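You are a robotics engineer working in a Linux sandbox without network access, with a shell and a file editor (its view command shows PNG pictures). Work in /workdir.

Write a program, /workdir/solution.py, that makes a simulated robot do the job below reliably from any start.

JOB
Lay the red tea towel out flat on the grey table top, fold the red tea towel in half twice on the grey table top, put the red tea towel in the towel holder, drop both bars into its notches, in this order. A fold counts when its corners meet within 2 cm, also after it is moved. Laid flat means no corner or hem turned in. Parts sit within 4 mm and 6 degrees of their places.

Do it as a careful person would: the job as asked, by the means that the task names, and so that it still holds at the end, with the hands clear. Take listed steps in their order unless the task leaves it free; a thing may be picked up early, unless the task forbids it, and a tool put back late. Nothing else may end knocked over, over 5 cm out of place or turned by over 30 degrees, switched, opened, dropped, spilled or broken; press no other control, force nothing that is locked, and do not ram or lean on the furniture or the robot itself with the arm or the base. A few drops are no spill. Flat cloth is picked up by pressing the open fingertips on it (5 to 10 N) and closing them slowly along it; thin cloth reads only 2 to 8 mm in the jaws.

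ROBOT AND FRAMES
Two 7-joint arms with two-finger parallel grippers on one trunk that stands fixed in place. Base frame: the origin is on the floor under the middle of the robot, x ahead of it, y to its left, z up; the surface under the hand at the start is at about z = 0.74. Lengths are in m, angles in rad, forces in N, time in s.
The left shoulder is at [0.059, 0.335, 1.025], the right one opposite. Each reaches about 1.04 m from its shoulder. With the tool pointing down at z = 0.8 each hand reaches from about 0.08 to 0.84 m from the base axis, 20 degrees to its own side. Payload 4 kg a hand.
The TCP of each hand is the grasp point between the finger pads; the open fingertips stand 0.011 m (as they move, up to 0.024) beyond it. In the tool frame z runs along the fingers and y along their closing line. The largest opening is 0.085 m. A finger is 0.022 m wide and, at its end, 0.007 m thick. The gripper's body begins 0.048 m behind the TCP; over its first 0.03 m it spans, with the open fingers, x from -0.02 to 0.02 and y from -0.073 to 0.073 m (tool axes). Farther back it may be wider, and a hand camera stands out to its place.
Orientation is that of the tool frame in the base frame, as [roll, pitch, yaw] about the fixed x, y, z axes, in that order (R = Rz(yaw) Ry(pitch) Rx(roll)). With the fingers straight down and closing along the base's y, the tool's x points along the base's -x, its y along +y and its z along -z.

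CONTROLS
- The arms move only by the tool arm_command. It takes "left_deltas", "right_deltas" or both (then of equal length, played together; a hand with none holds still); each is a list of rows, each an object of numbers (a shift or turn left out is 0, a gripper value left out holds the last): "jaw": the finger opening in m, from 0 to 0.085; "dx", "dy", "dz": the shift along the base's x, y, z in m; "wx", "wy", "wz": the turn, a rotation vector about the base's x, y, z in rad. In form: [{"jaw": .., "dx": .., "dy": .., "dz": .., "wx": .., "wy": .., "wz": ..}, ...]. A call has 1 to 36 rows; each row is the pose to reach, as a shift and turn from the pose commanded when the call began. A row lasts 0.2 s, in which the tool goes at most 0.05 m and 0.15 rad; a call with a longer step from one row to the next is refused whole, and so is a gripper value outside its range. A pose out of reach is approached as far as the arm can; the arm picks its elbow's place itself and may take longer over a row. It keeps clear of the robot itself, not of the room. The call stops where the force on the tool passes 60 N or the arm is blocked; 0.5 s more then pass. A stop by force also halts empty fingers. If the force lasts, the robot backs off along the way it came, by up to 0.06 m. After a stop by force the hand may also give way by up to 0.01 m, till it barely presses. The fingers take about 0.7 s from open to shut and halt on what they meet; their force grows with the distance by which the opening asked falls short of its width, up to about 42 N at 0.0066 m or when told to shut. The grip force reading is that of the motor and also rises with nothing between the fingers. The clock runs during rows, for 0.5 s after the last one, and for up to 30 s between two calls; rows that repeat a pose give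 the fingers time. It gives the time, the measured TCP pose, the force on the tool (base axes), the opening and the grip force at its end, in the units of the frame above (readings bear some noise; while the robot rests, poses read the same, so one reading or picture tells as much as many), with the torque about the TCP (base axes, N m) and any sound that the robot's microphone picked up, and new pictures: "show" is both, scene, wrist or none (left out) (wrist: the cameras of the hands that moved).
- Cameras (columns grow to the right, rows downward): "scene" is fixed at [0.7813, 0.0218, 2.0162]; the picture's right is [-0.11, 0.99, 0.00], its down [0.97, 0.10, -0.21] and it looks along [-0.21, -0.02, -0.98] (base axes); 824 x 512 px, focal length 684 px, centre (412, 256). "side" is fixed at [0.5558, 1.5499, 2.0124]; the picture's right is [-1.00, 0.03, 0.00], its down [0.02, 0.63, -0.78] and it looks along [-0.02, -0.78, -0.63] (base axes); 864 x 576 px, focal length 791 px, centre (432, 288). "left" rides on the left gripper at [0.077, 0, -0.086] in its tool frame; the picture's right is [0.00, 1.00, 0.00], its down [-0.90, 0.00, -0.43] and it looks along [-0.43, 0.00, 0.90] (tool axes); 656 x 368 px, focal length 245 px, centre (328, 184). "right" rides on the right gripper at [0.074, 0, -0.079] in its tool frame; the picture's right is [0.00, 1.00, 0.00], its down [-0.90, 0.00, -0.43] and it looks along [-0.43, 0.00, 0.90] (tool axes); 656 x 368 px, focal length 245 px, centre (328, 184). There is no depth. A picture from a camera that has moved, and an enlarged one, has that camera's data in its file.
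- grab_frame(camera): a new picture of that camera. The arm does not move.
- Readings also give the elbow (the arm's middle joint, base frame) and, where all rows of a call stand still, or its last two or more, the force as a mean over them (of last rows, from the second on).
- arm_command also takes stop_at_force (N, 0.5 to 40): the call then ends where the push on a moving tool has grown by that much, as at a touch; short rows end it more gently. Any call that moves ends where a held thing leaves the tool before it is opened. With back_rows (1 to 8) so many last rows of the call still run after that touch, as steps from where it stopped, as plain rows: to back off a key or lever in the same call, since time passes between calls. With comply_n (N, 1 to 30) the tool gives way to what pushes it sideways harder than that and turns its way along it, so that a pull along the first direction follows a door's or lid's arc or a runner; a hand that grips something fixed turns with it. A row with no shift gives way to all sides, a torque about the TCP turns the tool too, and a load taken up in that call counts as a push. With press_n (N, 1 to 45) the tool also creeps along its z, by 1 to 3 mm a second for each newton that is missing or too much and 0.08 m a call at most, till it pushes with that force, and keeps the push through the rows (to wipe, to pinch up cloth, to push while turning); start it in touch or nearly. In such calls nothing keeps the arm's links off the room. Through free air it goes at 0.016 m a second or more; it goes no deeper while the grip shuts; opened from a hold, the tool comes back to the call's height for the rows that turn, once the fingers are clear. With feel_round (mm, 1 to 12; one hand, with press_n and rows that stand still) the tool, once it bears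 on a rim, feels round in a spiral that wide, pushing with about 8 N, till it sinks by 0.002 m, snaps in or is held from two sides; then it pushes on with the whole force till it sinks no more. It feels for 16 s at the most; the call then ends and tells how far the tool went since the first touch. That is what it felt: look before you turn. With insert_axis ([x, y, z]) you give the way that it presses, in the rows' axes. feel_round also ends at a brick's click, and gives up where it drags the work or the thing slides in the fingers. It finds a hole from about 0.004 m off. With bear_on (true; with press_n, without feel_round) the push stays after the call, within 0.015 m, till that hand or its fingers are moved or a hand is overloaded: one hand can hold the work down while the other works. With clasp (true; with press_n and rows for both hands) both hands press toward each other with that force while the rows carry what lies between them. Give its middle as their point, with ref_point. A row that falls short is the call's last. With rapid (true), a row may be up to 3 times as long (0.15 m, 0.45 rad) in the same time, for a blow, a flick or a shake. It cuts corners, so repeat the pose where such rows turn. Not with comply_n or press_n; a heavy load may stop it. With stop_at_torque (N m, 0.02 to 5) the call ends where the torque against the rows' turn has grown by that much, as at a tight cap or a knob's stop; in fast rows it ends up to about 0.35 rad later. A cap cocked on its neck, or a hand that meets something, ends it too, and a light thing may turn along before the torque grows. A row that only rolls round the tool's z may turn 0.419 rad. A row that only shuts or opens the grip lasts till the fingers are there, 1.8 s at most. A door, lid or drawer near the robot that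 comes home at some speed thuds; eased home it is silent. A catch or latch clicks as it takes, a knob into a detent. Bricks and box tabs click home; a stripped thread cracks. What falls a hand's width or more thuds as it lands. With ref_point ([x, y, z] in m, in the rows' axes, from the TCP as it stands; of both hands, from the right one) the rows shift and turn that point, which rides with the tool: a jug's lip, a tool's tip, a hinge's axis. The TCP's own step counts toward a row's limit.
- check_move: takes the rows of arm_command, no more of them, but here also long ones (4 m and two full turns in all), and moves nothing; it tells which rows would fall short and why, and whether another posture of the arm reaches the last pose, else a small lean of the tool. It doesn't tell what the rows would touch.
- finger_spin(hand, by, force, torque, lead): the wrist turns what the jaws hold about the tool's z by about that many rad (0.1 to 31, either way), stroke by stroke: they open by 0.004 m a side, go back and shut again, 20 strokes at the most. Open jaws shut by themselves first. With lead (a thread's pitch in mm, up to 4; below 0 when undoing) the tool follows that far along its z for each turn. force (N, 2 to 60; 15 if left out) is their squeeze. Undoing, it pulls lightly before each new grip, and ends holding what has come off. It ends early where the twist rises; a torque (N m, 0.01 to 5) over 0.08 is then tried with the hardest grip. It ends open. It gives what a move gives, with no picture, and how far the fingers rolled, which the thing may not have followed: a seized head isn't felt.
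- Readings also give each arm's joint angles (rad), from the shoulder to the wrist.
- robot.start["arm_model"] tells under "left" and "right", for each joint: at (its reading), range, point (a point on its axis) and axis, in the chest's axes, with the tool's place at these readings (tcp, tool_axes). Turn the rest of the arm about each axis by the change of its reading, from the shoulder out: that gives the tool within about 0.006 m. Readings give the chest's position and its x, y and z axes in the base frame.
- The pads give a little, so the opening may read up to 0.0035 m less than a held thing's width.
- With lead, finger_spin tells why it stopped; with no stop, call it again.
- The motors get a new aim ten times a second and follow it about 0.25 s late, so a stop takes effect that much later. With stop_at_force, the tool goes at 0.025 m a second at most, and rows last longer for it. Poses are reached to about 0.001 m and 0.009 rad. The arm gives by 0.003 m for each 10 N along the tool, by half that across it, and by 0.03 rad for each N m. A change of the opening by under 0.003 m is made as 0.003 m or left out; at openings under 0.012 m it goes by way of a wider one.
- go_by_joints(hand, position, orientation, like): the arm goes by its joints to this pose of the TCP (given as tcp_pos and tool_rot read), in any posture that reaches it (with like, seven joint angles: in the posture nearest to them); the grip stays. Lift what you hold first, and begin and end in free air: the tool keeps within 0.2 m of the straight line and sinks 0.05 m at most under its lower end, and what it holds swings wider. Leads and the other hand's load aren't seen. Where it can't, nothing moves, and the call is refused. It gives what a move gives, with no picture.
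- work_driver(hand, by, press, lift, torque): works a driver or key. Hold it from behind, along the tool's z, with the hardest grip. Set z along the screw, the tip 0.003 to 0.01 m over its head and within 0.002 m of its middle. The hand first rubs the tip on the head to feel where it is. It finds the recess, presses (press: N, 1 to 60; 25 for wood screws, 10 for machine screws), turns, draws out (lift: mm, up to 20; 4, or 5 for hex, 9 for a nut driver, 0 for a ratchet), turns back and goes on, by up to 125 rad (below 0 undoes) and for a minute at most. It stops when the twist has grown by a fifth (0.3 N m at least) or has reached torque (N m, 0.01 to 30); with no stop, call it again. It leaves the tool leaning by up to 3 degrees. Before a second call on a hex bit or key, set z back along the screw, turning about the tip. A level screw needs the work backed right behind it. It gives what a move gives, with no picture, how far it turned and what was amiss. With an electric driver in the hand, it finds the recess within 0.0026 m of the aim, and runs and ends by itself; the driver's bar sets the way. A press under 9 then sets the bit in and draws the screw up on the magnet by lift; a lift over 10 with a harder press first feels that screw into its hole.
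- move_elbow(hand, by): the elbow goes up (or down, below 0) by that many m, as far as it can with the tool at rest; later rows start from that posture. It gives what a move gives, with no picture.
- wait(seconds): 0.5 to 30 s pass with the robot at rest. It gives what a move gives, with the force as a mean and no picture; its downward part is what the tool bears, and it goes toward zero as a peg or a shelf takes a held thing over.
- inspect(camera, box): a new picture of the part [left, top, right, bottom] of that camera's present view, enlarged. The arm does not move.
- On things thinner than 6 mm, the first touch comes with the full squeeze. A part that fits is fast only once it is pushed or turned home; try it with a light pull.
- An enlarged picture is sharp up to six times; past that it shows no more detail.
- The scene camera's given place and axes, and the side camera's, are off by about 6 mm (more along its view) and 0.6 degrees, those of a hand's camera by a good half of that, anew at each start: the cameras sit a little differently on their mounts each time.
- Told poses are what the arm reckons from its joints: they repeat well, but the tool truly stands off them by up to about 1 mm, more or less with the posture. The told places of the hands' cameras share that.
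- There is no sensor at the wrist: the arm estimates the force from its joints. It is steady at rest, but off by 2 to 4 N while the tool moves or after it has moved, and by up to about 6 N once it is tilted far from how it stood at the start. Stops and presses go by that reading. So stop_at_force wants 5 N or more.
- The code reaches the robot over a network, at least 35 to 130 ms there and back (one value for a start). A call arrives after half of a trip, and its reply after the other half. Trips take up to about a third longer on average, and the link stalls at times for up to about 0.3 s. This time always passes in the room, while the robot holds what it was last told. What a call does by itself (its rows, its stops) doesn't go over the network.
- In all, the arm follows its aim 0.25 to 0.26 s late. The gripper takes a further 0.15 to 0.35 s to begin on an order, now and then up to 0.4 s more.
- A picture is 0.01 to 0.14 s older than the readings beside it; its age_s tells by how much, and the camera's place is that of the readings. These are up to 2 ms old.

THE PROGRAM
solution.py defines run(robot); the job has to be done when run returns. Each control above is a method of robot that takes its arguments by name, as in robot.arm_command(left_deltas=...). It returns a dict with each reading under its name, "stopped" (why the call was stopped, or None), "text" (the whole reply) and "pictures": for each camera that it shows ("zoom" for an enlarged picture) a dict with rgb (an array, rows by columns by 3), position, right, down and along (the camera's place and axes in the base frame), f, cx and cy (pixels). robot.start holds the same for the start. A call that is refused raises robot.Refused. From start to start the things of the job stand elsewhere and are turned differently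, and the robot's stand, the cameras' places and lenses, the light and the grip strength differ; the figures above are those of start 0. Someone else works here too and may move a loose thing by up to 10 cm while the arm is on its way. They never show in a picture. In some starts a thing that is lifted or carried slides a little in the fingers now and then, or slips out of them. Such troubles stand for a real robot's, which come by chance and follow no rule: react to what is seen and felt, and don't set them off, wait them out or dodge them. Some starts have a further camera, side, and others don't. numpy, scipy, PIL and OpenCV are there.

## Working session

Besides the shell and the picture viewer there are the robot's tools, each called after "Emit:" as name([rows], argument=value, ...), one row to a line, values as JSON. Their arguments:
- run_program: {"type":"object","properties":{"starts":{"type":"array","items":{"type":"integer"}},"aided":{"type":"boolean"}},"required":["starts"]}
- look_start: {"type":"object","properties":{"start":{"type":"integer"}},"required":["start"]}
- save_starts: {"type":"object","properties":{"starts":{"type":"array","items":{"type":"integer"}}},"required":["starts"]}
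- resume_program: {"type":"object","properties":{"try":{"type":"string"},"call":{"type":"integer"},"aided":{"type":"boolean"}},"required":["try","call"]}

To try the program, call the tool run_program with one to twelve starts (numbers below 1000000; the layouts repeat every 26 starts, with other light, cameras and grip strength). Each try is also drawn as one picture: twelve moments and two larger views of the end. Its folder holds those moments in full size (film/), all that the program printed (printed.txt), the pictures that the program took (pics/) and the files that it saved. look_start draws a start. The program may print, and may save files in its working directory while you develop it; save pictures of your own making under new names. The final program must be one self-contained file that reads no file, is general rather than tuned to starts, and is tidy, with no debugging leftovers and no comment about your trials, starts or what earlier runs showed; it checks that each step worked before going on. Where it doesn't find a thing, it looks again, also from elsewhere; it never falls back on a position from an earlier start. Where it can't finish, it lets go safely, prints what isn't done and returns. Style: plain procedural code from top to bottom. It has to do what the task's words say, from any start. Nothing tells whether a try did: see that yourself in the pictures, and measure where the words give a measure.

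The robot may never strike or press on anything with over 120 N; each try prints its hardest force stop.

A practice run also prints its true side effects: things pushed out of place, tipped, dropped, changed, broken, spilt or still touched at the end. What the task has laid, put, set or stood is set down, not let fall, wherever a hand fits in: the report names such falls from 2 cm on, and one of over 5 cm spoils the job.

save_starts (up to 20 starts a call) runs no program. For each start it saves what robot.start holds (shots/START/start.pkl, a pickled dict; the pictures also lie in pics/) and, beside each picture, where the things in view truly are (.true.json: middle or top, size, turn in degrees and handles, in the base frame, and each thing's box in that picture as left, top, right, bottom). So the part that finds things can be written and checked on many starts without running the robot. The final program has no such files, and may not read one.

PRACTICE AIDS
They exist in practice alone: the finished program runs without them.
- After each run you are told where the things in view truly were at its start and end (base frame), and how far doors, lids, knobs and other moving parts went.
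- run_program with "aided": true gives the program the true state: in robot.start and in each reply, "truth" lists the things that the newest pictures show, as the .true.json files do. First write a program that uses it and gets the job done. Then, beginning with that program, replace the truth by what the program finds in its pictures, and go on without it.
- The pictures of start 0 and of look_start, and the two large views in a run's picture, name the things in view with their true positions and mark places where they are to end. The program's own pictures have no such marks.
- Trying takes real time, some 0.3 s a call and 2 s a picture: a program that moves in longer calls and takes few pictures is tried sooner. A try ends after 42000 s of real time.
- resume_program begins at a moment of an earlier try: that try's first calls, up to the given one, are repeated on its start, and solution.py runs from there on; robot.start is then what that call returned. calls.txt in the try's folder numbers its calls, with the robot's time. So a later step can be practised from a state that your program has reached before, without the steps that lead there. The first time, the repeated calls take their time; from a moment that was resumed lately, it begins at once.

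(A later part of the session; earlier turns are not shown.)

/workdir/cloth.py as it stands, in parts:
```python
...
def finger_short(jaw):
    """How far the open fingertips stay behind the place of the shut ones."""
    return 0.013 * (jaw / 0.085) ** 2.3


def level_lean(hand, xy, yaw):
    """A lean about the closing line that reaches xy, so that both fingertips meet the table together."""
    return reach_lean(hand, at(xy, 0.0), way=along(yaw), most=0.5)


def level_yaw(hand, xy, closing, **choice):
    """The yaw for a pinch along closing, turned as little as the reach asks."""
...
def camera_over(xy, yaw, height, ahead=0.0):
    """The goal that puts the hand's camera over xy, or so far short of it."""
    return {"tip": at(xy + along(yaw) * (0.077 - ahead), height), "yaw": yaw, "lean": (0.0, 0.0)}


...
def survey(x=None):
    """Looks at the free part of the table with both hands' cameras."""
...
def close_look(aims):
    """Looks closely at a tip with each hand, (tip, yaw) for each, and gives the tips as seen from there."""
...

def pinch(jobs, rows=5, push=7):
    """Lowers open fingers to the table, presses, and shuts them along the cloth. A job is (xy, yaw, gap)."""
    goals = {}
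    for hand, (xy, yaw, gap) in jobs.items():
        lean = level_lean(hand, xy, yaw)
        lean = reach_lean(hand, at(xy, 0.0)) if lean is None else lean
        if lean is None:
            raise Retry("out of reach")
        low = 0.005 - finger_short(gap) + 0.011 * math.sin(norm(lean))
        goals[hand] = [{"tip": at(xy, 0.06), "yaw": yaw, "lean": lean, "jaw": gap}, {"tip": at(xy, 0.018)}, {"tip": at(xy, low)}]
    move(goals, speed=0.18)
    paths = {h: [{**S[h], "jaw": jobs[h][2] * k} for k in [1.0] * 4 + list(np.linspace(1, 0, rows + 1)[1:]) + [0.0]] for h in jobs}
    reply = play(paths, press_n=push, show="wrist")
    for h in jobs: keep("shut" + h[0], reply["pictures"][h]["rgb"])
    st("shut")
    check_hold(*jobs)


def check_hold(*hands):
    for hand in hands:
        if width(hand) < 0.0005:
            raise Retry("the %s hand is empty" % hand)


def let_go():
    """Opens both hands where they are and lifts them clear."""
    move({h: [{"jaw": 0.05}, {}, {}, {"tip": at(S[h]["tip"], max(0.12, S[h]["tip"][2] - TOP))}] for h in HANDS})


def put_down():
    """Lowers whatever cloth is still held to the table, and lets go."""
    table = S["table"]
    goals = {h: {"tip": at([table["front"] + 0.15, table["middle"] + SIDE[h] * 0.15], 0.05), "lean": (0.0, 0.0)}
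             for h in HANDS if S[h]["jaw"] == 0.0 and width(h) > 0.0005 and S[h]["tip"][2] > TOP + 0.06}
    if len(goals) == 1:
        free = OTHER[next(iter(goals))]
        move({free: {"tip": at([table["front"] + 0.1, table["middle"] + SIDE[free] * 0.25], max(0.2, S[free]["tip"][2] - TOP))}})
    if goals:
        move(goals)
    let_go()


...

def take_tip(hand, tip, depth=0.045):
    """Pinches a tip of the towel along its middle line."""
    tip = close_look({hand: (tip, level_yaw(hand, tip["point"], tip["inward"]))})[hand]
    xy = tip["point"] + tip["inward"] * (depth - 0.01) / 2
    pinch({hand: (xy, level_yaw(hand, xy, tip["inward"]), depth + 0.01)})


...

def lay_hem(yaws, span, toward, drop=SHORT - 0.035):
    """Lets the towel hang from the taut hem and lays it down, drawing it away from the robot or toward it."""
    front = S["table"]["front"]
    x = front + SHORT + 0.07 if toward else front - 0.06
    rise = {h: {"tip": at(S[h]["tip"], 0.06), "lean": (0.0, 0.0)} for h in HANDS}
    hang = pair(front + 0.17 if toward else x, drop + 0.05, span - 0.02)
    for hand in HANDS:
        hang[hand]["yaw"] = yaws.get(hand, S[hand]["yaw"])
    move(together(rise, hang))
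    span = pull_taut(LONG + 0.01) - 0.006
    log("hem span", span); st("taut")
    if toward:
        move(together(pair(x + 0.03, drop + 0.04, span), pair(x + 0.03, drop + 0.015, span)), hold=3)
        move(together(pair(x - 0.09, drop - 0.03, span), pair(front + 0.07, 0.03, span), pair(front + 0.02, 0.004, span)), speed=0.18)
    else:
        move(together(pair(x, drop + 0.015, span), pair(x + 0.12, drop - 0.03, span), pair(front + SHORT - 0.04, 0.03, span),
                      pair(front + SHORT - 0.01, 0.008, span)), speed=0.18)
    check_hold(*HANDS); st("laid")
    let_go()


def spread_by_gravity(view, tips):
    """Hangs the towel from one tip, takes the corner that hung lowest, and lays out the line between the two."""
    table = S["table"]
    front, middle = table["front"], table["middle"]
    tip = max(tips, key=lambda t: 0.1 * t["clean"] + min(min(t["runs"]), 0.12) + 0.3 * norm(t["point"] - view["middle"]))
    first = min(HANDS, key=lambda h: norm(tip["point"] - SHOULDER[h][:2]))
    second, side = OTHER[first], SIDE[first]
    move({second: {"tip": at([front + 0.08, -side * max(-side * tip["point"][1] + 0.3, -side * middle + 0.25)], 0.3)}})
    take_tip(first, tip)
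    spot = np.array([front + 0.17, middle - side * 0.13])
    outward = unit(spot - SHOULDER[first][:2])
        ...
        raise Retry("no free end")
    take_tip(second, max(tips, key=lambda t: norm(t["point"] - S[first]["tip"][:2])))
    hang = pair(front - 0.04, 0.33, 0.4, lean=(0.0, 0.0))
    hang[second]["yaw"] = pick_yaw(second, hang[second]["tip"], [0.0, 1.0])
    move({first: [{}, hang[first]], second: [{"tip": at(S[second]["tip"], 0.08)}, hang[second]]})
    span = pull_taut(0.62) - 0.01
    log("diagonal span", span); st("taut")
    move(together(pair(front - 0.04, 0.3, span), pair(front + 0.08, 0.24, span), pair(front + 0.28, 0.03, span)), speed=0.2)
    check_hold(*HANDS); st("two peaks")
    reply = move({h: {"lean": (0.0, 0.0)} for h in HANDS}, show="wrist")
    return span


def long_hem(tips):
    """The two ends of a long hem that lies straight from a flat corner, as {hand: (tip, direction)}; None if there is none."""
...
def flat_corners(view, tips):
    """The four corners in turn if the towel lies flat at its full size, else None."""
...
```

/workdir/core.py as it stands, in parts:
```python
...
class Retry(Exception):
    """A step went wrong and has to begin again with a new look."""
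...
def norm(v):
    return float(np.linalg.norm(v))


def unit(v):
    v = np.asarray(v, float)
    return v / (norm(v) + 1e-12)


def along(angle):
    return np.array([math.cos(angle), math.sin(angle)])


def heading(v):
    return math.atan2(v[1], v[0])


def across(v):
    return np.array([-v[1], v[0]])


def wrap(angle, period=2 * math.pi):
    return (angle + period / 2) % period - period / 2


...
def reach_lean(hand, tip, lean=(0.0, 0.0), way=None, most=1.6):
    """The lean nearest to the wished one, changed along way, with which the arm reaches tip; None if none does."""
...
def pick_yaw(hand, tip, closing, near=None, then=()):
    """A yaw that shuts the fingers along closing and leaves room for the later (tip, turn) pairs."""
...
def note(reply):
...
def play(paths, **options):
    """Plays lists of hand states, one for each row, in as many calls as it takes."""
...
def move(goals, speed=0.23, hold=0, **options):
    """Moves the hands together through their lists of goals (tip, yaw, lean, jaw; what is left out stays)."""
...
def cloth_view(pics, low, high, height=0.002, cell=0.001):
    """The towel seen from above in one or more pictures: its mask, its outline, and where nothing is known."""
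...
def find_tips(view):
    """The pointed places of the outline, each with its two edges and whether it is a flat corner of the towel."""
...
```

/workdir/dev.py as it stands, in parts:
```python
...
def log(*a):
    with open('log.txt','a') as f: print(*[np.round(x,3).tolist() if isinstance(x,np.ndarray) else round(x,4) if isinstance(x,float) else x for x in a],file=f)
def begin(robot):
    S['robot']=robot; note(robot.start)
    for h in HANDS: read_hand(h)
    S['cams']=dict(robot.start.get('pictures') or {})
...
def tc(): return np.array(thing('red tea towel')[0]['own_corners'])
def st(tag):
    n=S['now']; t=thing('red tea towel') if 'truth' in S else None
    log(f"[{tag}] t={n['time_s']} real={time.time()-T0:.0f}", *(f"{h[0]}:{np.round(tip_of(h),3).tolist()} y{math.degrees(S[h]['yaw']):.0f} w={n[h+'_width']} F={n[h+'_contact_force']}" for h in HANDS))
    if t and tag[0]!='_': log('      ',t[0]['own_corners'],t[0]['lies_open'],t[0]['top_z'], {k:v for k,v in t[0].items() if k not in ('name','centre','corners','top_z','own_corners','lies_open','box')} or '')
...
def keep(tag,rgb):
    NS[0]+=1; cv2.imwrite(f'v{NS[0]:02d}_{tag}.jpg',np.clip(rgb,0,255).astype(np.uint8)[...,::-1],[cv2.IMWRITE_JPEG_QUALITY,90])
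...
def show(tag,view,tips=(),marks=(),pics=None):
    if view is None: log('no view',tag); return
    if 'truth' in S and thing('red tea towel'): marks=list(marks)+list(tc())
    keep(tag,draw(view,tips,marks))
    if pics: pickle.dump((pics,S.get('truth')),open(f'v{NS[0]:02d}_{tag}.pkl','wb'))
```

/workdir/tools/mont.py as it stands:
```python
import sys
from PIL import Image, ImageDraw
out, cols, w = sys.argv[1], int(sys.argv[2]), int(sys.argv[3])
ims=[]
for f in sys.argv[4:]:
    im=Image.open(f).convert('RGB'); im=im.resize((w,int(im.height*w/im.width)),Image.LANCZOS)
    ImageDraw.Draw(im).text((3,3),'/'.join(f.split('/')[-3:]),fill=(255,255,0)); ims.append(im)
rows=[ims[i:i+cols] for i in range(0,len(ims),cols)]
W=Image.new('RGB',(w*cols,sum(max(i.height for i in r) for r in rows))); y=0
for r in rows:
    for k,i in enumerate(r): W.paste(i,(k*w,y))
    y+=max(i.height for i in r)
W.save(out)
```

View /tmp/m1.png

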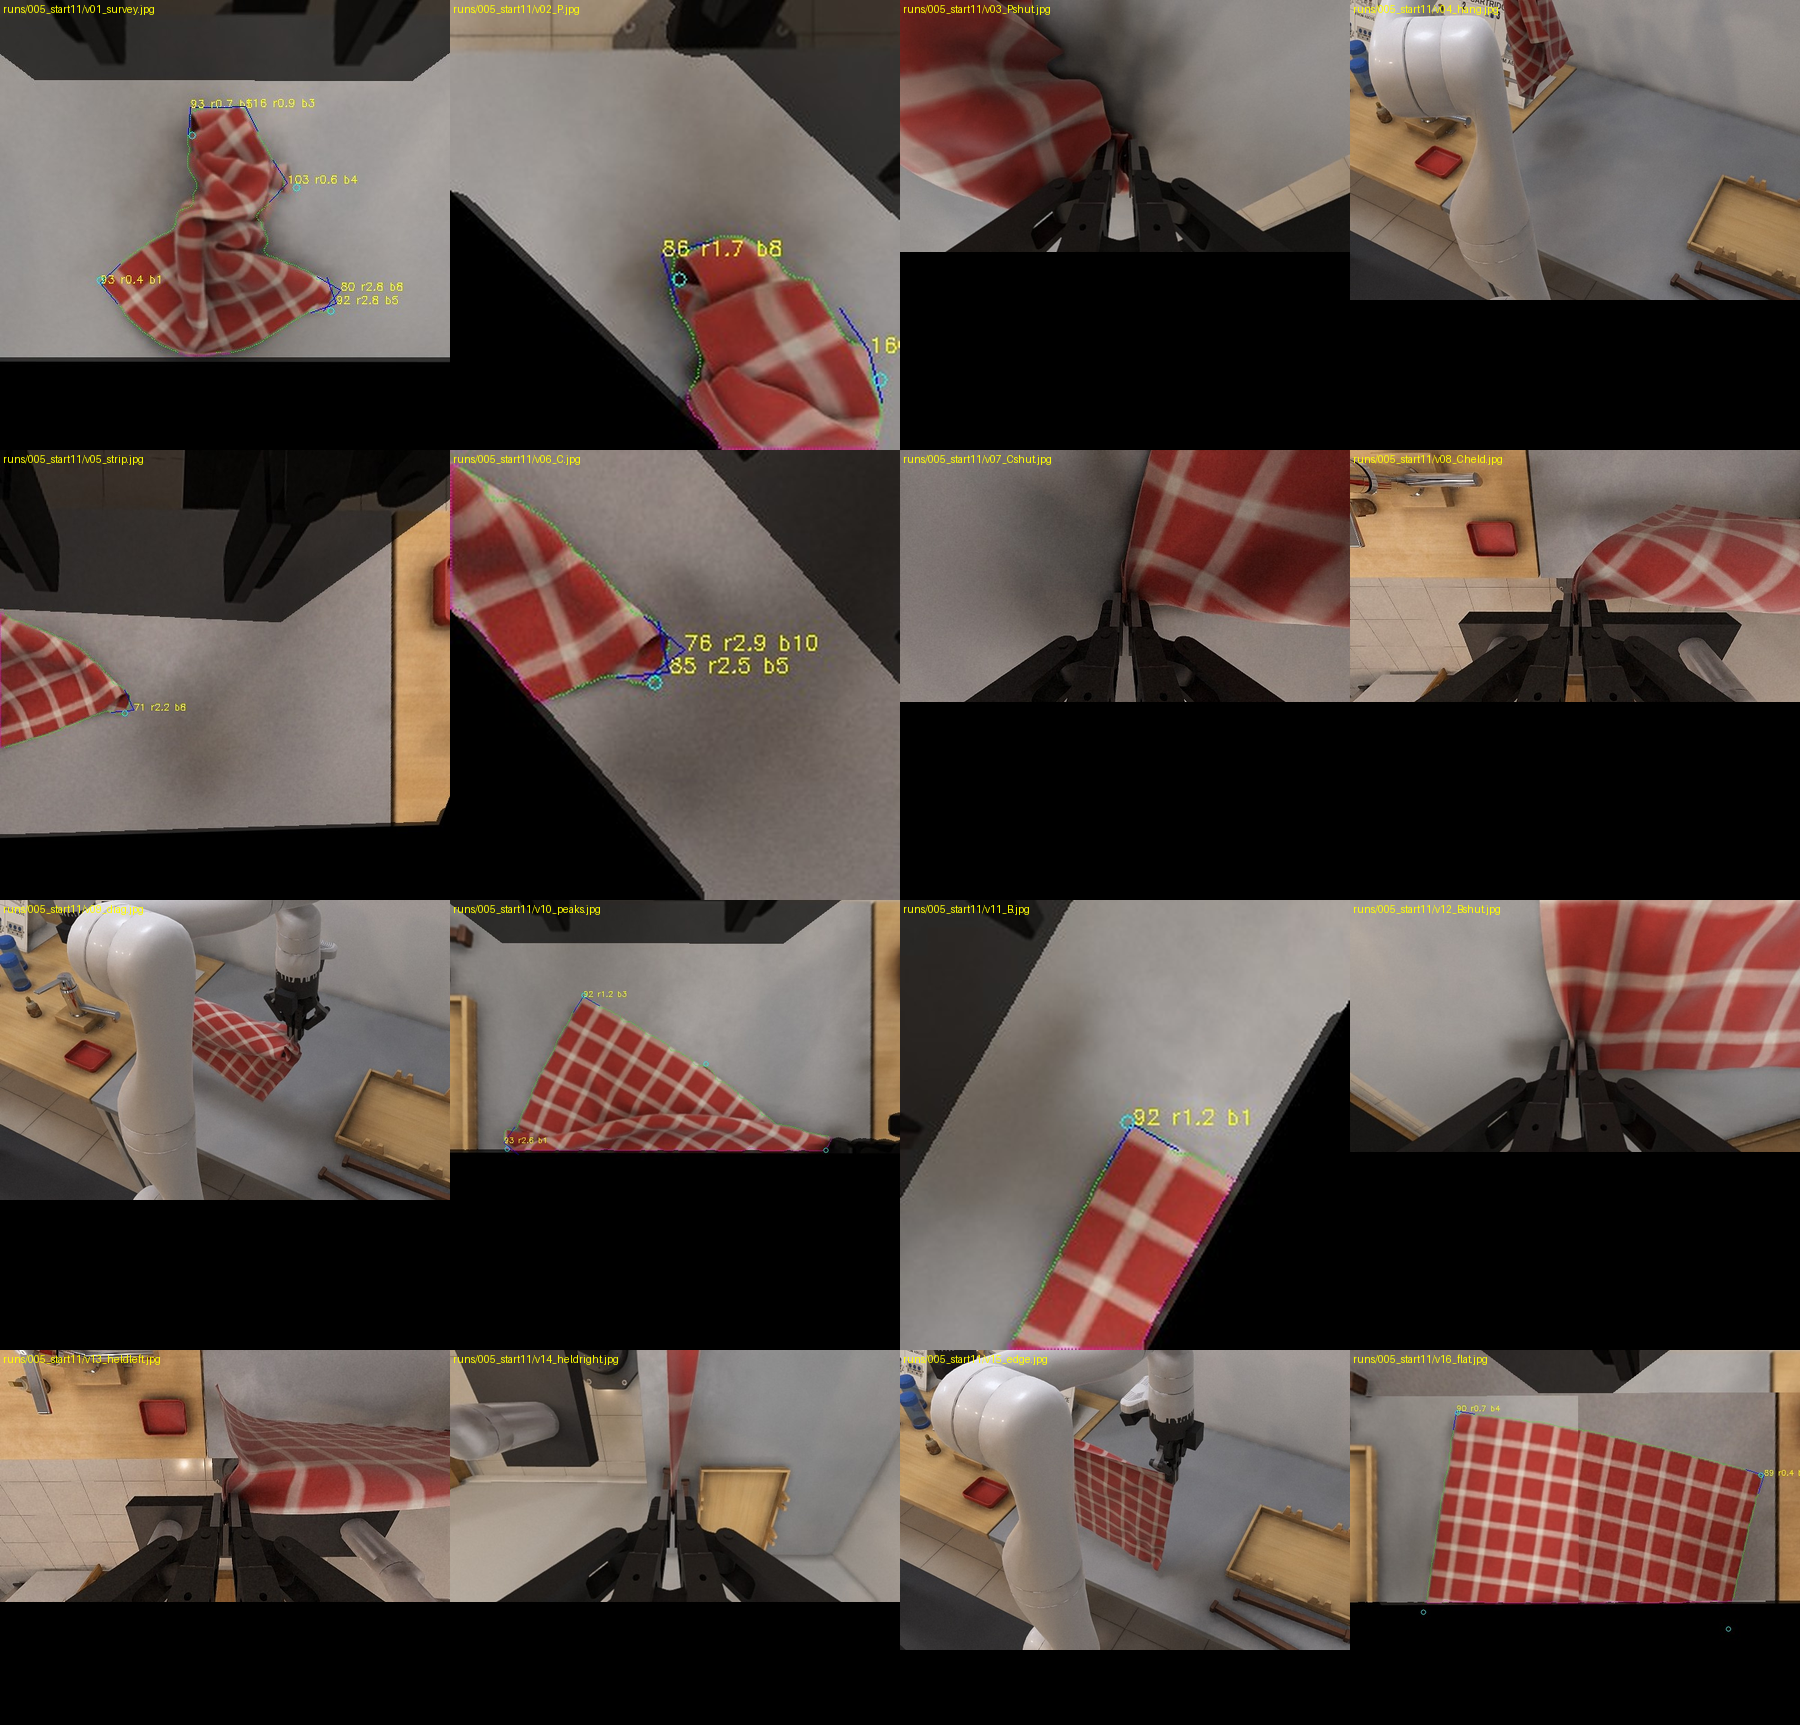

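```bash
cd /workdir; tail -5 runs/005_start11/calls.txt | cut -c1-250
cat > solution.py <<'EOF'
for f in ('core','cloth','dev'): exec(open(f'/workdir/{f}.py').read())
def jaws(h,tag):
    p=note(S['robot'].inspect(camera=h,box=[248,170,408,260]))['pictures']['zoom']; keep(tag+h[0],p['rgb'])
def look(pts,yaws,tag):
    r=move({h:{**camera_over(pts[h],yaws[h],0.12,0.03),'jaw':0.06} for h in pts},show='wrist'); out={}
    for h in pts:
        v=cloth_view([r['pictures'][h]],pts[h]-0.1,pts[h]+0.1); tips=find_tips(v) if v else []
        show(tag+h[0],v,tips); out[h]=min(tips,key=lambda t:norm(t['point']-pts[h]),default=None)
    return out
def run(robot):
    begin(robot); st('start'); S['table']=dict(near=0.33,far=1.0,left=0.175,middle=-0.141,front=0.40)
    idx={'left':2,'right':1}
    trials=[{'left':('bis',0.035,0),'right':('edge',0.025,0)},
            {'left':('edge',0.03,1),'right':('bis',0.045,1)},
            {'left':('bis',0.028,1),'right':('edge',0.04,1)}]
    c=tc()[:,:2]; e=unit(c[2]-c[1]); n=-across(e)
    for k,T in enumerate(trials):
        c=tc()[:,:2]; jobs={}; info={}
        for h,(kind,depth,fix) in T.items():
            P=c[idx[h]]; way=-SIDE[h]*e
            d=unit(way+n) if kind=='bis' else n
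            base=P+(0 if kind=='bis' else 0.014*way)
            xy=base+d*(depth-0.01)/2; gap=depth+0.01
            yaw=pick_yaw(h,at(xy,0),d,near=math.pi-SIDE[h]*math.pi/2)
            jobs[h]=(xy,yaw,gap); info[h]=(d,fix,P)
        if k==0: look({h:info[h][2]+0.03*info[h][0] for h in jobs},{h:jobs[h][1] for h in jobs},'before')
        goals={}
        for h,(xy,yaw,gap) in jobs.items():
            low=0.005-finger_short(gap)
            goals[h]=[{'tip':at(xy,0.06),'yaw':yaw,'lean':(0,0),'jaw':gap},{'tip':at(xy,0.018)},{'tip':at(xy,low)}]
        move(goals,speed=0.18)
        paths={h:[{**S[h],'jaw':jobs[h][2]*q,'tip':S[h]['tip']+np.r_[info[h][0]*info[h][1]*jobs[h][2]*(1-q)/2,0]} for q in [1.0]*4+list(np.linspace(1,0,7)[1:])+[0.0]] for h in jobs}
        play(paths,press_n=7); log('trial',k,T)
        for h in jobs: jaws(h,'shut')
        st('shut')
        home={h:S[h]['tip'][:2].copy() for h in jobs}
        move({h:{'tip':at(home[h]+n*0.03,0.1)} for h in jobs},hold=2)
        for h in jobs: jaws(h,'up')
        st('up')
        move({h:[{'tip':at(home[h]-n*0.005,0.03)},{'tip':at(home[h]-n*0.01,0.004)}] for h in jobs},speed=0.12)
        move({h:[{'jaw':0.024},{},{}] for h in jobs})
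        for h in jobs: jaws(h,'open')
        st('open')
        move({h:[{'tip':at(S[h]['tip'][:2]-info[h][0]*0.06,0.004)},{'tip':at(S[h]['tip'][:2]-info[h][0]*0.06,0.05)}] for h in jobs},speed=0.08)
        look({h:info[h][2]+0.03*info[h][0] for h in jobs},{h:jobs[h][1] for h in jobs},'after'); st('after')
EOF
```

```text
22 67.1 s grab_frame
23 67.2 s inspect
24 71.3 s arm_command
25 74.4 s arm_command
26 78.1 s arm_command
```

Emit:
resume_program(try="005_start11", call=26, aided=true)

```text
start 11: the program ran to its end; ended at 131 s after 40 calls; force stops 0; side effects: none; picture: runs/006_start11/film.png
truly, at the start (base frame, m): red tea towel middle [0.568, -0.104, 0.767], its own corners [[0.526, -0.025, 0.742], [0.468, -0.141, 0.744], [0.629, -0.243, 0.741], [0.663, 0.013, 0.741]], 20% lying open; grey table top top [0.678, -0.324, 0.74], turned -90.0 degrees; towel holder top [0.618, -0.624, 0.748], turned -90.0 degrees; dark wooden bar middle [0.376, -0.602, 0.751], turned 172.0 degrees; dark wooden bar middle [0.454, -0.64, 0.751], turned -178.0 degrees; towel holder middle [0.618, -0.624, 0.77], turned -90.0 degrees
truly, at the end (base frame, m): red tea towel middle [0.572, -0.124, 0.743], its own corners [[0.631, -0.408, 0.747], [0.346, -0.307, 0.741], [0.498, 0.161, 0.741], [0.736, 0.074, 0.747]], 84% lying open; grey table top top [0.678, -0.324, 0.74], turned -90.0 degrees; towel holder top [0.618, -0.624, 0.748], turned -90.0 degrees; dark wooden bar middle [0.376, -0.602, 0.751], turned 172.0 degrees; dark wooden bar middle [0.454, -0.64, 0.751], turned -178.0 degrees; scrap dish middle [0.443, 0.284, 0.751], turned -90.0 degrees; tap handle middle [0.529, 0.424, 0.892], turned -90.0 degrees; ribbed cover nut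 middle [0.568, 0.424, 0.852], turned -90.0 degrees; towel holder middle [0.618, -0.624, 0.77], turned -90.0 degrees; leaflet middle [0.847, 0.424, 0.873], turned -90.0 degrees; scaled cartridge middle [0.517, 0.569, 0.774], turned -90.0 degrees
```

```bash
cd /workdir; cat runs/006_start11/log.txt; python3 tools/mont.py /tmp/m1.png 4 420 runs/006_start11/v*.jpg; ls runs/006_start11
```

```text
[start] t=78.1 real=483 l:[0.574, 0.029, 1.07] y180 w=0.0304 F=[-1.5, -1.6, 1.4] r:[0.574, -0.31, 1.069] y180 w=0.03 F=[0.1, -1.5, 0.7]
       [[0.752, -0.384, 0.75], [0.433, -0.329, 0.741], [0.533, 0.156, 0.741], [0.779, 0.104, 0.746]] 0.83 0.766 
trial 0 {'left': ('bis', 0.035, 0), 'right': ('edge', 0.025, 0)}
[shut] t=90.7 real=525 l:[0.54, 0.143, 0.742] y33 w=0.002 F=[-0.1, -1.9, 6.8] r:[0.444, -0.316, 0.742] y258 w=0.0024 F=[1.0, 1.2, 7.4]
       [[0.728, -0.383, 0.747], [0.441, -0.328, 0.741], [0.538, 0.142, 0.741], [0.766, 0.109, 0.747]] 0.81 0.765 
[up] t=92.5 real=536 l:[0.569, 0.138, 0.835] y33 w=0.002 F=[-0.8, -3.1, 2.3] r:[0.472, -0.323, 0.838] y258 w=0.0024 F=[0.2, -0.1, 0.3]
       [[0.722, -0.381, 0.749], [0.469, -0.335, 0.837], [0.567, 0.138, 0.835], [0.763, 0.107, 0.747]] 0.69 0.849 
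[open] t=96.0 real=556 l:[0.531, 0.145, 0.744] y33 w=0.024 F=[-0.3, -1.3, 1.5] r:[0.434, -0.313, 0.744] y258 w=0.0244 F=[0.1, -1.8, 1.8]
       [[0.72, -0.382, 0.749], [0.422, -0.319, 0.742], [0.523, 0.154, 0.742], [0.76, 0.11, 0.747]] 0.82 0.765 
[after] t=100.0 real=566 l:[0.588, 0.157, 0.86] y33 w=0.06 F=[-1.9, -0.6, -0.1] r:[0.453, -0.381, 0.86] y258 w=0.0604 F=[-0.2, -1.1, -0.1]
       [[0.691, -0.388, 0.746], [0.407, -0.313, 0.741], [0.515, 0.163, 0.741], [0.76, 0.102, 0.747]] 0.83 0.764 
trial 1 {'left': ('edge', 0.03, 1), 'right': ('bis', 0.045, 1)}
[shut] t=106.4 real=590 l:[0.542, 0.143, 0.742] y79 w=0.0024 F=[-2.1, -0.5, 6.3] r:[0.446, -0.29, 0.742] y304 w=0.0032 F=[0.1, -3.6, 8.5]
       [[0.692, -0.388, 0.747], [0.445, -0.288, 0.743], [0.545, 0.157, 0.743], [0.759, 0.101, 0.747]] 0.81 0.764 
[up] t=108.9 real=605 l:[0.571, 0.137, 0.837] y79 w=0.0024 F=[-0.4, -0.6, 1.0] r:[0.475, -0.295, 0.837] y304 w=0.0032 F=[0.5, -0.9, 0.1]
       [[0.692, -0.388, 0.747], [0.473, -0.293, 0.839], [0.573, 0.151, 0.839], [0.761, 0.101, 0.747]] 0.73 0.856 
[open] t=112.5 real=626 l:[0.533, 0.145, 0.744] y79 w=0.0244 F=[0.1, -0.9, 0.9] r:[0.435, -0.287, 0.744] y304 w=0.0244 F=[0.6, -1.5, 1.1]
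       [[0.687, -0.387, 0.747], [0.429, -0.293, 0.746], [0.525, 0.164, 0.744], [0.758, 0.102, 0.747]] 0.83 0.764 
[after] t=115.8 real=637 l:[0.554, 0.202, 0.86] y79 w=0.0604 F=[0.4, -2.5, 0.5] r:[0.458, -0.336, 0.86] y303 w=0.0604 F=[0.7, -2.5, -0.6]
       [[0.669, -0.403, 0.747], [0.377, -0.318, 0.741], [0.503, 0.158, 0.741], [0.745, 0.084, 0.747]] 0.84 0.765 
trial 2 {'left': ('bis', 0.028, 1), 'right': ('edge', 0.04, 1)}
[shut] t=122.1 real=662 l:[0.519, 0.135, 0.742] y33 w=0.002 F=[-1.9, 0.6, 8.3] r:[0.42, -0.311, 0.741] y259 w=0.0024 F=[-0.5, -0.5, 10.2]
       [[0.662, -0.403, 0.745], [0.419, -0.318, 0.756], [0.516, 0.134, 0.741], [0.744, 0.085, 0.747]] 0.8 0.77 
[up] t=123.8 real=672 l:[0.548, 0.129, 0.837] y33 w=0.002 F=[-0.7, -1.1, 0.1] r:[0.448, -0.318, 0.836] y258 w=0.0024 F=[-0.3, -1.3, 0.0]
       [[0.665, -0.403, 0.747], [0.447, -0.324, 0.851], [0.545, 0.127, 0.836], [0.744, 0.083, 0.747]] 0.71 0.864 
[open] t=127.4 real=690 l:[0.509, 0.137, 0.743] y33 w=0.024 F=[-1.4, -1.0, 2.3] r:[0.411, -0.31, 0.744] y258 w=0.0244 F=[-0.5, -0.9, 1.0]
       [[0.653, -0.403, 0.746], [0.401, -0.316, 0.756], [0.504, 0.149, 0.741], [0.737, 0.084, 0.747]] 0.81 0.771 
[after] t=130.7 real=701 l:[0.559, 0.159, 0.861] y33 w=0.06 F=[-2.1, -1.5, 0.3] r:[0.397, -0.371, 0.861] y258 w=0.0604 F=[-0.8, -1.7, 0.9]
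       [[0.631, -0.408, 0.747], [0.346, -0.307, 0.741], [0.498, 0.161, 0.741], [0.736, 0.074, 0.747]] 0.84 0.764 
calls.txt
film
film.png
log.txt
pics
printed.txt
solution.py
v01_beforel.jpg
v02_beforer.jpg
v03_shutl.jpg
v04_shutr.jpg
v05_upl.jpg
v06_upr.jpg
v07_openl.jpg
v08_openr.jpg
v09_afterl.jpg
v10_afterr.jpg
v11_shutl.jpg
v12_shutr.jpg
v13_upl.jpg
v14_upr.jpg
v15_openl.jpg
v16_openr.jpg
v17_afterl.jpg
v18_afterr.jpg
v19_shutl.jpg
v20_shutr.jpg
v21_upl.jpg
v22_upr.jpg
v23_openl.jpg
v24_openr.jpg
v25_afterl.jpg
v26_afterr.jpg
```

View /tmp/m1.png

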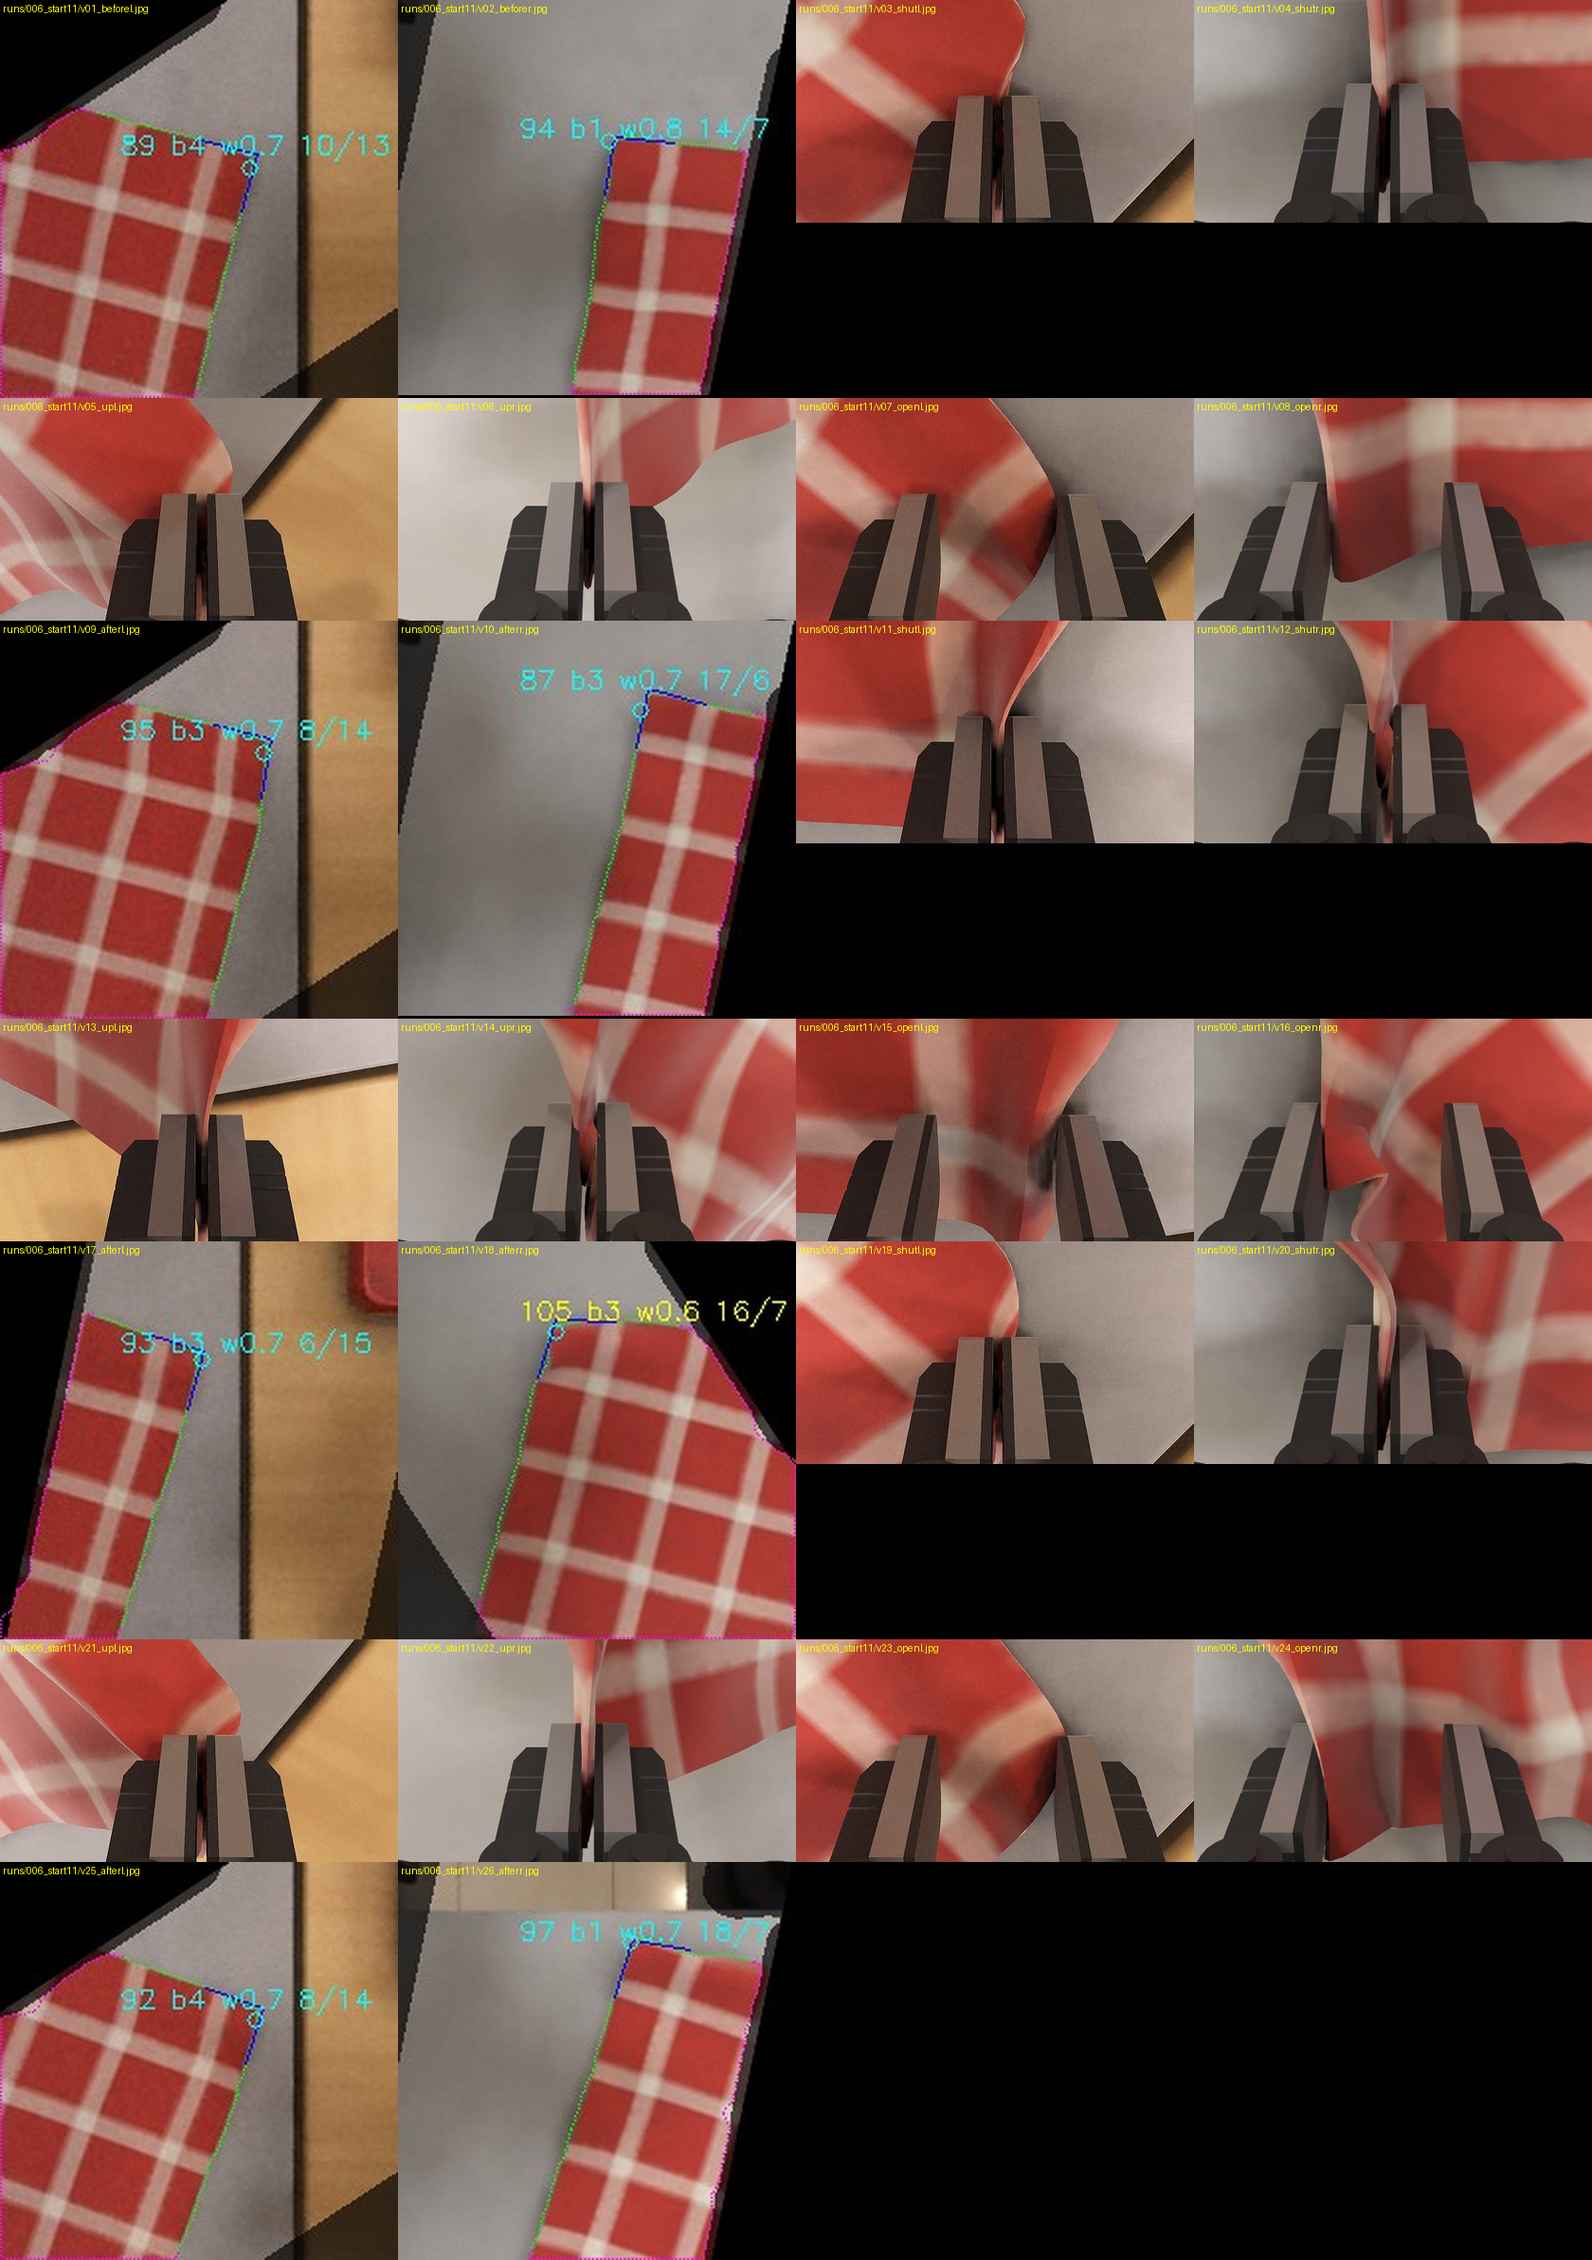

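```bash
cd /workdir
python3 - <<'EOF'
import re
s=open('cloth.py').read()
a=s.index('def pinch('); b=s.index('def check_hold')
s=s[:a]+'''def pinch(jobs, push=7):
    """Presses open fingers astride the cloth's edge and shuts them while the inner one stays. A job is (edge, inward, depth, yaw)."""
    goals, paths = {}, {}
    for hand, (edge, inward, depth, yaw) in jobs.items():
        gap = depth + 0.012
        closing = across(along(yaw)) * np.sign(across(along(yaw)) @ inward)
        inner = edge + inward * depth
        xy = inner - closing * gap / 2
        lean = level_lean(hand, xy, yaw)
        lean = reach_lean(hand, at(xy, 0.0)) if lean is None else lean
        if lean is None:
            raise Retry("out of reach")
        low = 0.006 - finger_short(gap) + 0.011 * math.sin(norm(lean))
        goals[hand] = [{"tip": at(xy, 0.06), "yaw": yaw, "lean": lean, "jaw": gap}, {"tip": at(xy, 0.018)}, {"tip": at(xy, low)}]
        paths[hand] = [{"jaw": gap * k, "shift": np.r_[closing * gap * (1 - k) / 2, 0.0]} for k in [1.0] * 4 + list(np.linspace(1, 0, 7)[1:]) + [0.0]]
    move(goals, speed=0.18)
    reply = play({h: [{**S[h], "jaw": row["jaw"], "tip": S[h]["tip"] + row["shift"]} for row in path] for h, path in paths.items()}, press_n=push)
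    for h in jobs: jaws(h, "shut")
    st("shut")
    check_hold(*jobs)


'''+s[b:]
a=s.index('def let_go('); b=s.index('def put_down')
s=s[:a]+'''def let_go(hands=HANDS, jaw=0.04):
    """Opens the hands where they are and lifts them clear."""
    move({h: [{"jaw": jaw}, {}, {}, {}, {"tip": at(S[h]["tip"], max(0.1, S[h]["tip"][2] - TOP))}] for h in hands})


'''+s[b:]
a=s.index('def take_tip('); b=s.index('def lay_hem')
s=s[:a]+'''def take_tip(hand, tip):
    """Pinches a tip of the towel along its middle line."""
    tip = close_look({hand: (tip, level_yaw(hand, tip["point"], tip["inward"]))})[hand]
    pinch({hand: (tip["point"], tip["inward"], 0.035 if tip["clean"] else 0.042, level_yaw(hand, tip["point"], tip["inward"]))})


def take_hem(ends):
    """Pinches ends of one hem across it, (tip, direction of the hem) for each hand. Gives the yaws that lay the hem along y."""
    def job(hand, tip, way):
        edge = max(tip["edges"], key=lambda e: e @ way)
        way = edge if edge @ way > 0.95 else way
        inward = across(way) * np.sign(across(way) @ tip["inward"]) if tip["clean"] else tip["inward"]
        by = wrap(heading([0.0, -SIDE[hand]]) - heading(way))
        point = tip["point"] + way * 0.014 * tip["clean"]
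        yaw = level_yaw(hand, point, inward, near=math.pi - SIDE[hand] * math.pi / 2 - by)
        return (point, inward, P["hem"] if tip["clean"] else 0.04, yaw), by

    tips = close_look({h: (tip, job(h, tip, way)[0][3]) for h, (tip, way) in ends.items()})
    jobs = {h: job(h, tips[h], way) for h, (_, way) in ends.items()}
    pinch({h: j for h, (j, _) in jobs.items()})
    return {h: j[3] + by for h, (j, by) in jobs.items()}


'''+s[b:]
s=s.replace('drop=SHORT - 0.035','drop=SHORT - 0.028')
s=s.replace('''    check_hold(*HANDS); st("two peaks")
    reply = move({h: {"lean": (0.0, 0.0)} for h in HANDS}, show="wrist")
    return span
''','''    check_hold(*HANDS); st("two peaks")
    let_go()
''')
s=s.replace('''                spread_by_gravity(view, tips)
                let_go()
''','''                spread_by_gravity(view, tips)
''')
s+='''

# ---------------------------------------------------------------- folding

def carry_over(targets, land):
    """Carries the held edge in a ridge-shaped path to the targets, and lets it go there."""
    goals = {}
    for hand, target in targets.items():
        start = S[hand]["tip"][:2]
        span = norm(target - start)
        goals[hand] = [{"tip": at(start + (target - start) * part, max(span * rise, land)), "lean": (0.0, 0.0)}
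                       for part, rise in ((0.12, 0.2), (0.5, 0.5), (0.88, 0.17), (1.0, 0.0))]
    move(goals, speed=0.15)
    for h in targets: jaws(h, "over")
    st("over")
    check_hold(*targets)


def first_fold(corners):
    """Lays the near long hem on the far one."""
    corners = sorted(corners, key=lambda t: t["point"][0])
    near, far = (dict(zip(HANDS, sorted(two, key=lambda t: -t["point"][1]))) for two in (corners[:2], corners[2:]))
    way = unit(near["left"]["point"] - near["right"]["point"])
    take_hem({h: (near[h], -SIDE[h] * way) for h in HANDS})
    ahead = -across(way)
    carry_over({h: far[h]["point"] - SIDE[h] * 0.014 * way - ahead * (P["hem"] - P["over1"]) for h in HANDS}, P["land1"])
    move({h: [{"jaw": P["open1"]}, {}, {}, {}] for h in HANDS})
    for h in HANDS: jaws(h, "open")
    st("open")
    move({h: [{"tip": S[h]["tip"] + np.r_[ahead * P["sweep1"], 0.0]}, {"tip": S[h]["tip"] + np.r_[ahead * P["sweep1"], 0.08]}] for h in HANDS}, speed=0.1)


def outline_box(view):
    """The rectangle that fits the outline: its middle, its long direction (to the left), its length and its breadth."""
    line = view["outline"]
    angle = math.radians(cv2.minAreaRect(line.astype(np.float32))[2])
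    way = max((along(angle), across(along(angle))), key=lambda w: abs(w[1]))
    way = way * np.sign(way[1])
    u, v = line @ way, line @ across(way)
    ends = []
    for a, b in ((u, v), (v, u)):
        inner = np.abs(b - (b.min() + b.max()) / 2) < 0.4 * np.ptp(b)
        ends.append([np.median(a[inner & (s * (a - (a.min() + a.max()) / 2) > 0)]) for s in (-1, 1)])
    return np.mean(ends[0]) * way + np.mean(ends[1]) * across(way), way, np.ptp(ends[0]), np.ptp(ends[1])


def second_fold(view):
    """Lays the left end of the folded towel on its right end."""
    middle, way, length, breadth = outline_box(view)
    log("box", middle, way, length, breadth)
    edge, target = middle + way * length / 2, middle - way * (length / 2 - P["side"] + P["over2"])
    hand = "left" if middle[1] > -0.03 else "right"
    move({OTHER[hand]: {"tip": at([0.4, middle[1] - SIDE[hand] * 0.5], 0.3)}})
    pinch({hand: (edge, -way, P["side"], level_yaw(hand, edge, way, near=math.pi))}, push=P["push2"])
    carry_over({hand: target}, P["land2"])
    move({hand: [{"jaw": P["open2"]}, {}, {}, {}]})
    jaws(hand, "open"); st("open")
    move({hand: [{"tip": S[hand]["tip"] + np.r_[-way * P["sweep2"], 0.0]}, {"tip": S[hand]["tip"] + np.r_[-way * P["sweep2"], 0.08]}]}, speed=0.1)
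'''
open('cloth.py','w').write(s)
s=open('dev.py').read()
s+='''def jaws(h,tag):
    if not P.get('jaws'): return
    p=note(S['robot'].inspect(camera=h,box=[228,150,428,262]))['pictures']['zoom']; keep(tag+h[0],p['rgb'])
P=dict(hem=0.027,over1=0.0,land1=0.012,open1=0.04,sweep1=0.0,side=0.035,over2=0.0,push2=8,land2=0.018,open2=0.05,sweep2=0.0,jaws=1)
def set_table(tb):
    near=tb[0]-0.345
    S['table']=dict(near=near,far=tb[0]+0.345,left=tb[1]+0.499,middle=tb[1]+0.183,front=max(near+0.035,0.37))
def gaps():
    c=tc(); return np.round([norm(c[i]-c[j]) for i,j in ((0,1),(3,2),(0,3),(1,2),(0,2),(1,3))],3)
'''
open('dev.py','w').write(s)
EOF
cat > solution.py <<'EOF'
for f in ('core','cloth','dev'): exec(open(f'/workdir/{f}.py').read())
def run(robot):
    begin(robot); st('start'); set_table([0.678,-0.324])
    view=survey(); tips=find_tips(view)
    ends=long_hem(tips); log(ends)
    yaws=take_hem(ends)
    lay_hem(yaws,norm(S['left']['tip']-S['right']['tip']),True)
    view=survey(); tips=find_tips(view); log(gaps())
    corners=flat_corners(view,tips)
    if len(tips)!=4: return
    first_fold(tips)
    view=survey(S['table']['front']+0.25); log(gaps())
    second_fold(view)
    view=survey(S['table']['front']+0.25); log(gaps())
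EOF
python3 -c "
exec(open('solution.py').read())"
```

```text
(no output)
```

Emit:
resume_program(try="005_start11", call=26, aided=true)

```text
start 11: the program crashed; ended at 91 s after 7 calls; force stops 0; side effects: red towel is still touched; picture: runs/007_start11/film.png
truly, at the start (base frame, m): red tea towel middle [0.568, -0.104, 0.767], its own corners [[0.526, -0.025, 0.742], [0.468, -0.141, 0.744], [0.629, -0.243, 0.741], [0.663, 0.013, 0.741]], 20% lying open; grey table top top [0.678, -0.324, 0.74], turned -90.0 degrees; towel holder top [0.618, -0.624, 0.748], turned -90.0 degrees; dark wooden bar middle [0.376, -0.602, 0.751], turned 172.0 degrees; dark wooden bar middle [0.454, -0.64, 0.751], turned -178.0 degrees; towel holder middle [0.618, -0.624, 0.77], turned -90.0 degrees
truly, at the end (base frame, m): red tea towel middle [0.632, -0.126, 0.747], its own corners [[0.737, -0.396, 0.748], [0.461, -0.331, 0.813], [0.521, 0.143, 0.741], [0.768, 0.095, 0.746]], 80% lying open; grey table top top [0.678, -0.324, 0.74], turned -90.0 degrees; towel holder top [0.618, -0.624, 0.748], turned -90.0 degrees; dark wooden bar middle [0.376, -0.602, 0.751], turned 172.0 degrees; dark wooden bar middle [0.454, -0.64, 0.751], turned -178.0 degrees; scrap dish middle [0.443, 0.284, 0.751], turned -90.0 degrees; ribbed cover nut middle [0.568, 0.424, 0.852], turned -90.0 degrees; tap handle middle [0.529, 0.424, 0.892], turned -90.0 degrees; towel holder middle [0.618, -0.624, 0.77], turned -90.0 degrees; leaflet middle [0.847, 0.424, 0.873], turned -90.0 degrees; scaled cartridge middle [0.517, 0.569, 0.774], turned -90.0 degrees
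Traceback (most recent call last):
  File "solution.py", line 7, in run
    lay_hem(yaws,norm(S['left']['tip']-S['right']['tip']),True)
    ~~~~~~~^^^^^^^^^^^^^^^^^^^^^^^^^^^^^^^^^^^^^^^^^^^^^^^^^^^^
  File "<string>", line 166, in lay_hem
  File "<string>", line 223, in move
  File "<string>", line 185, in play
<run_path>.Retry: stopped in row 3 (left hand): the held thing left the tool; the commanded pose is now the measured one
```

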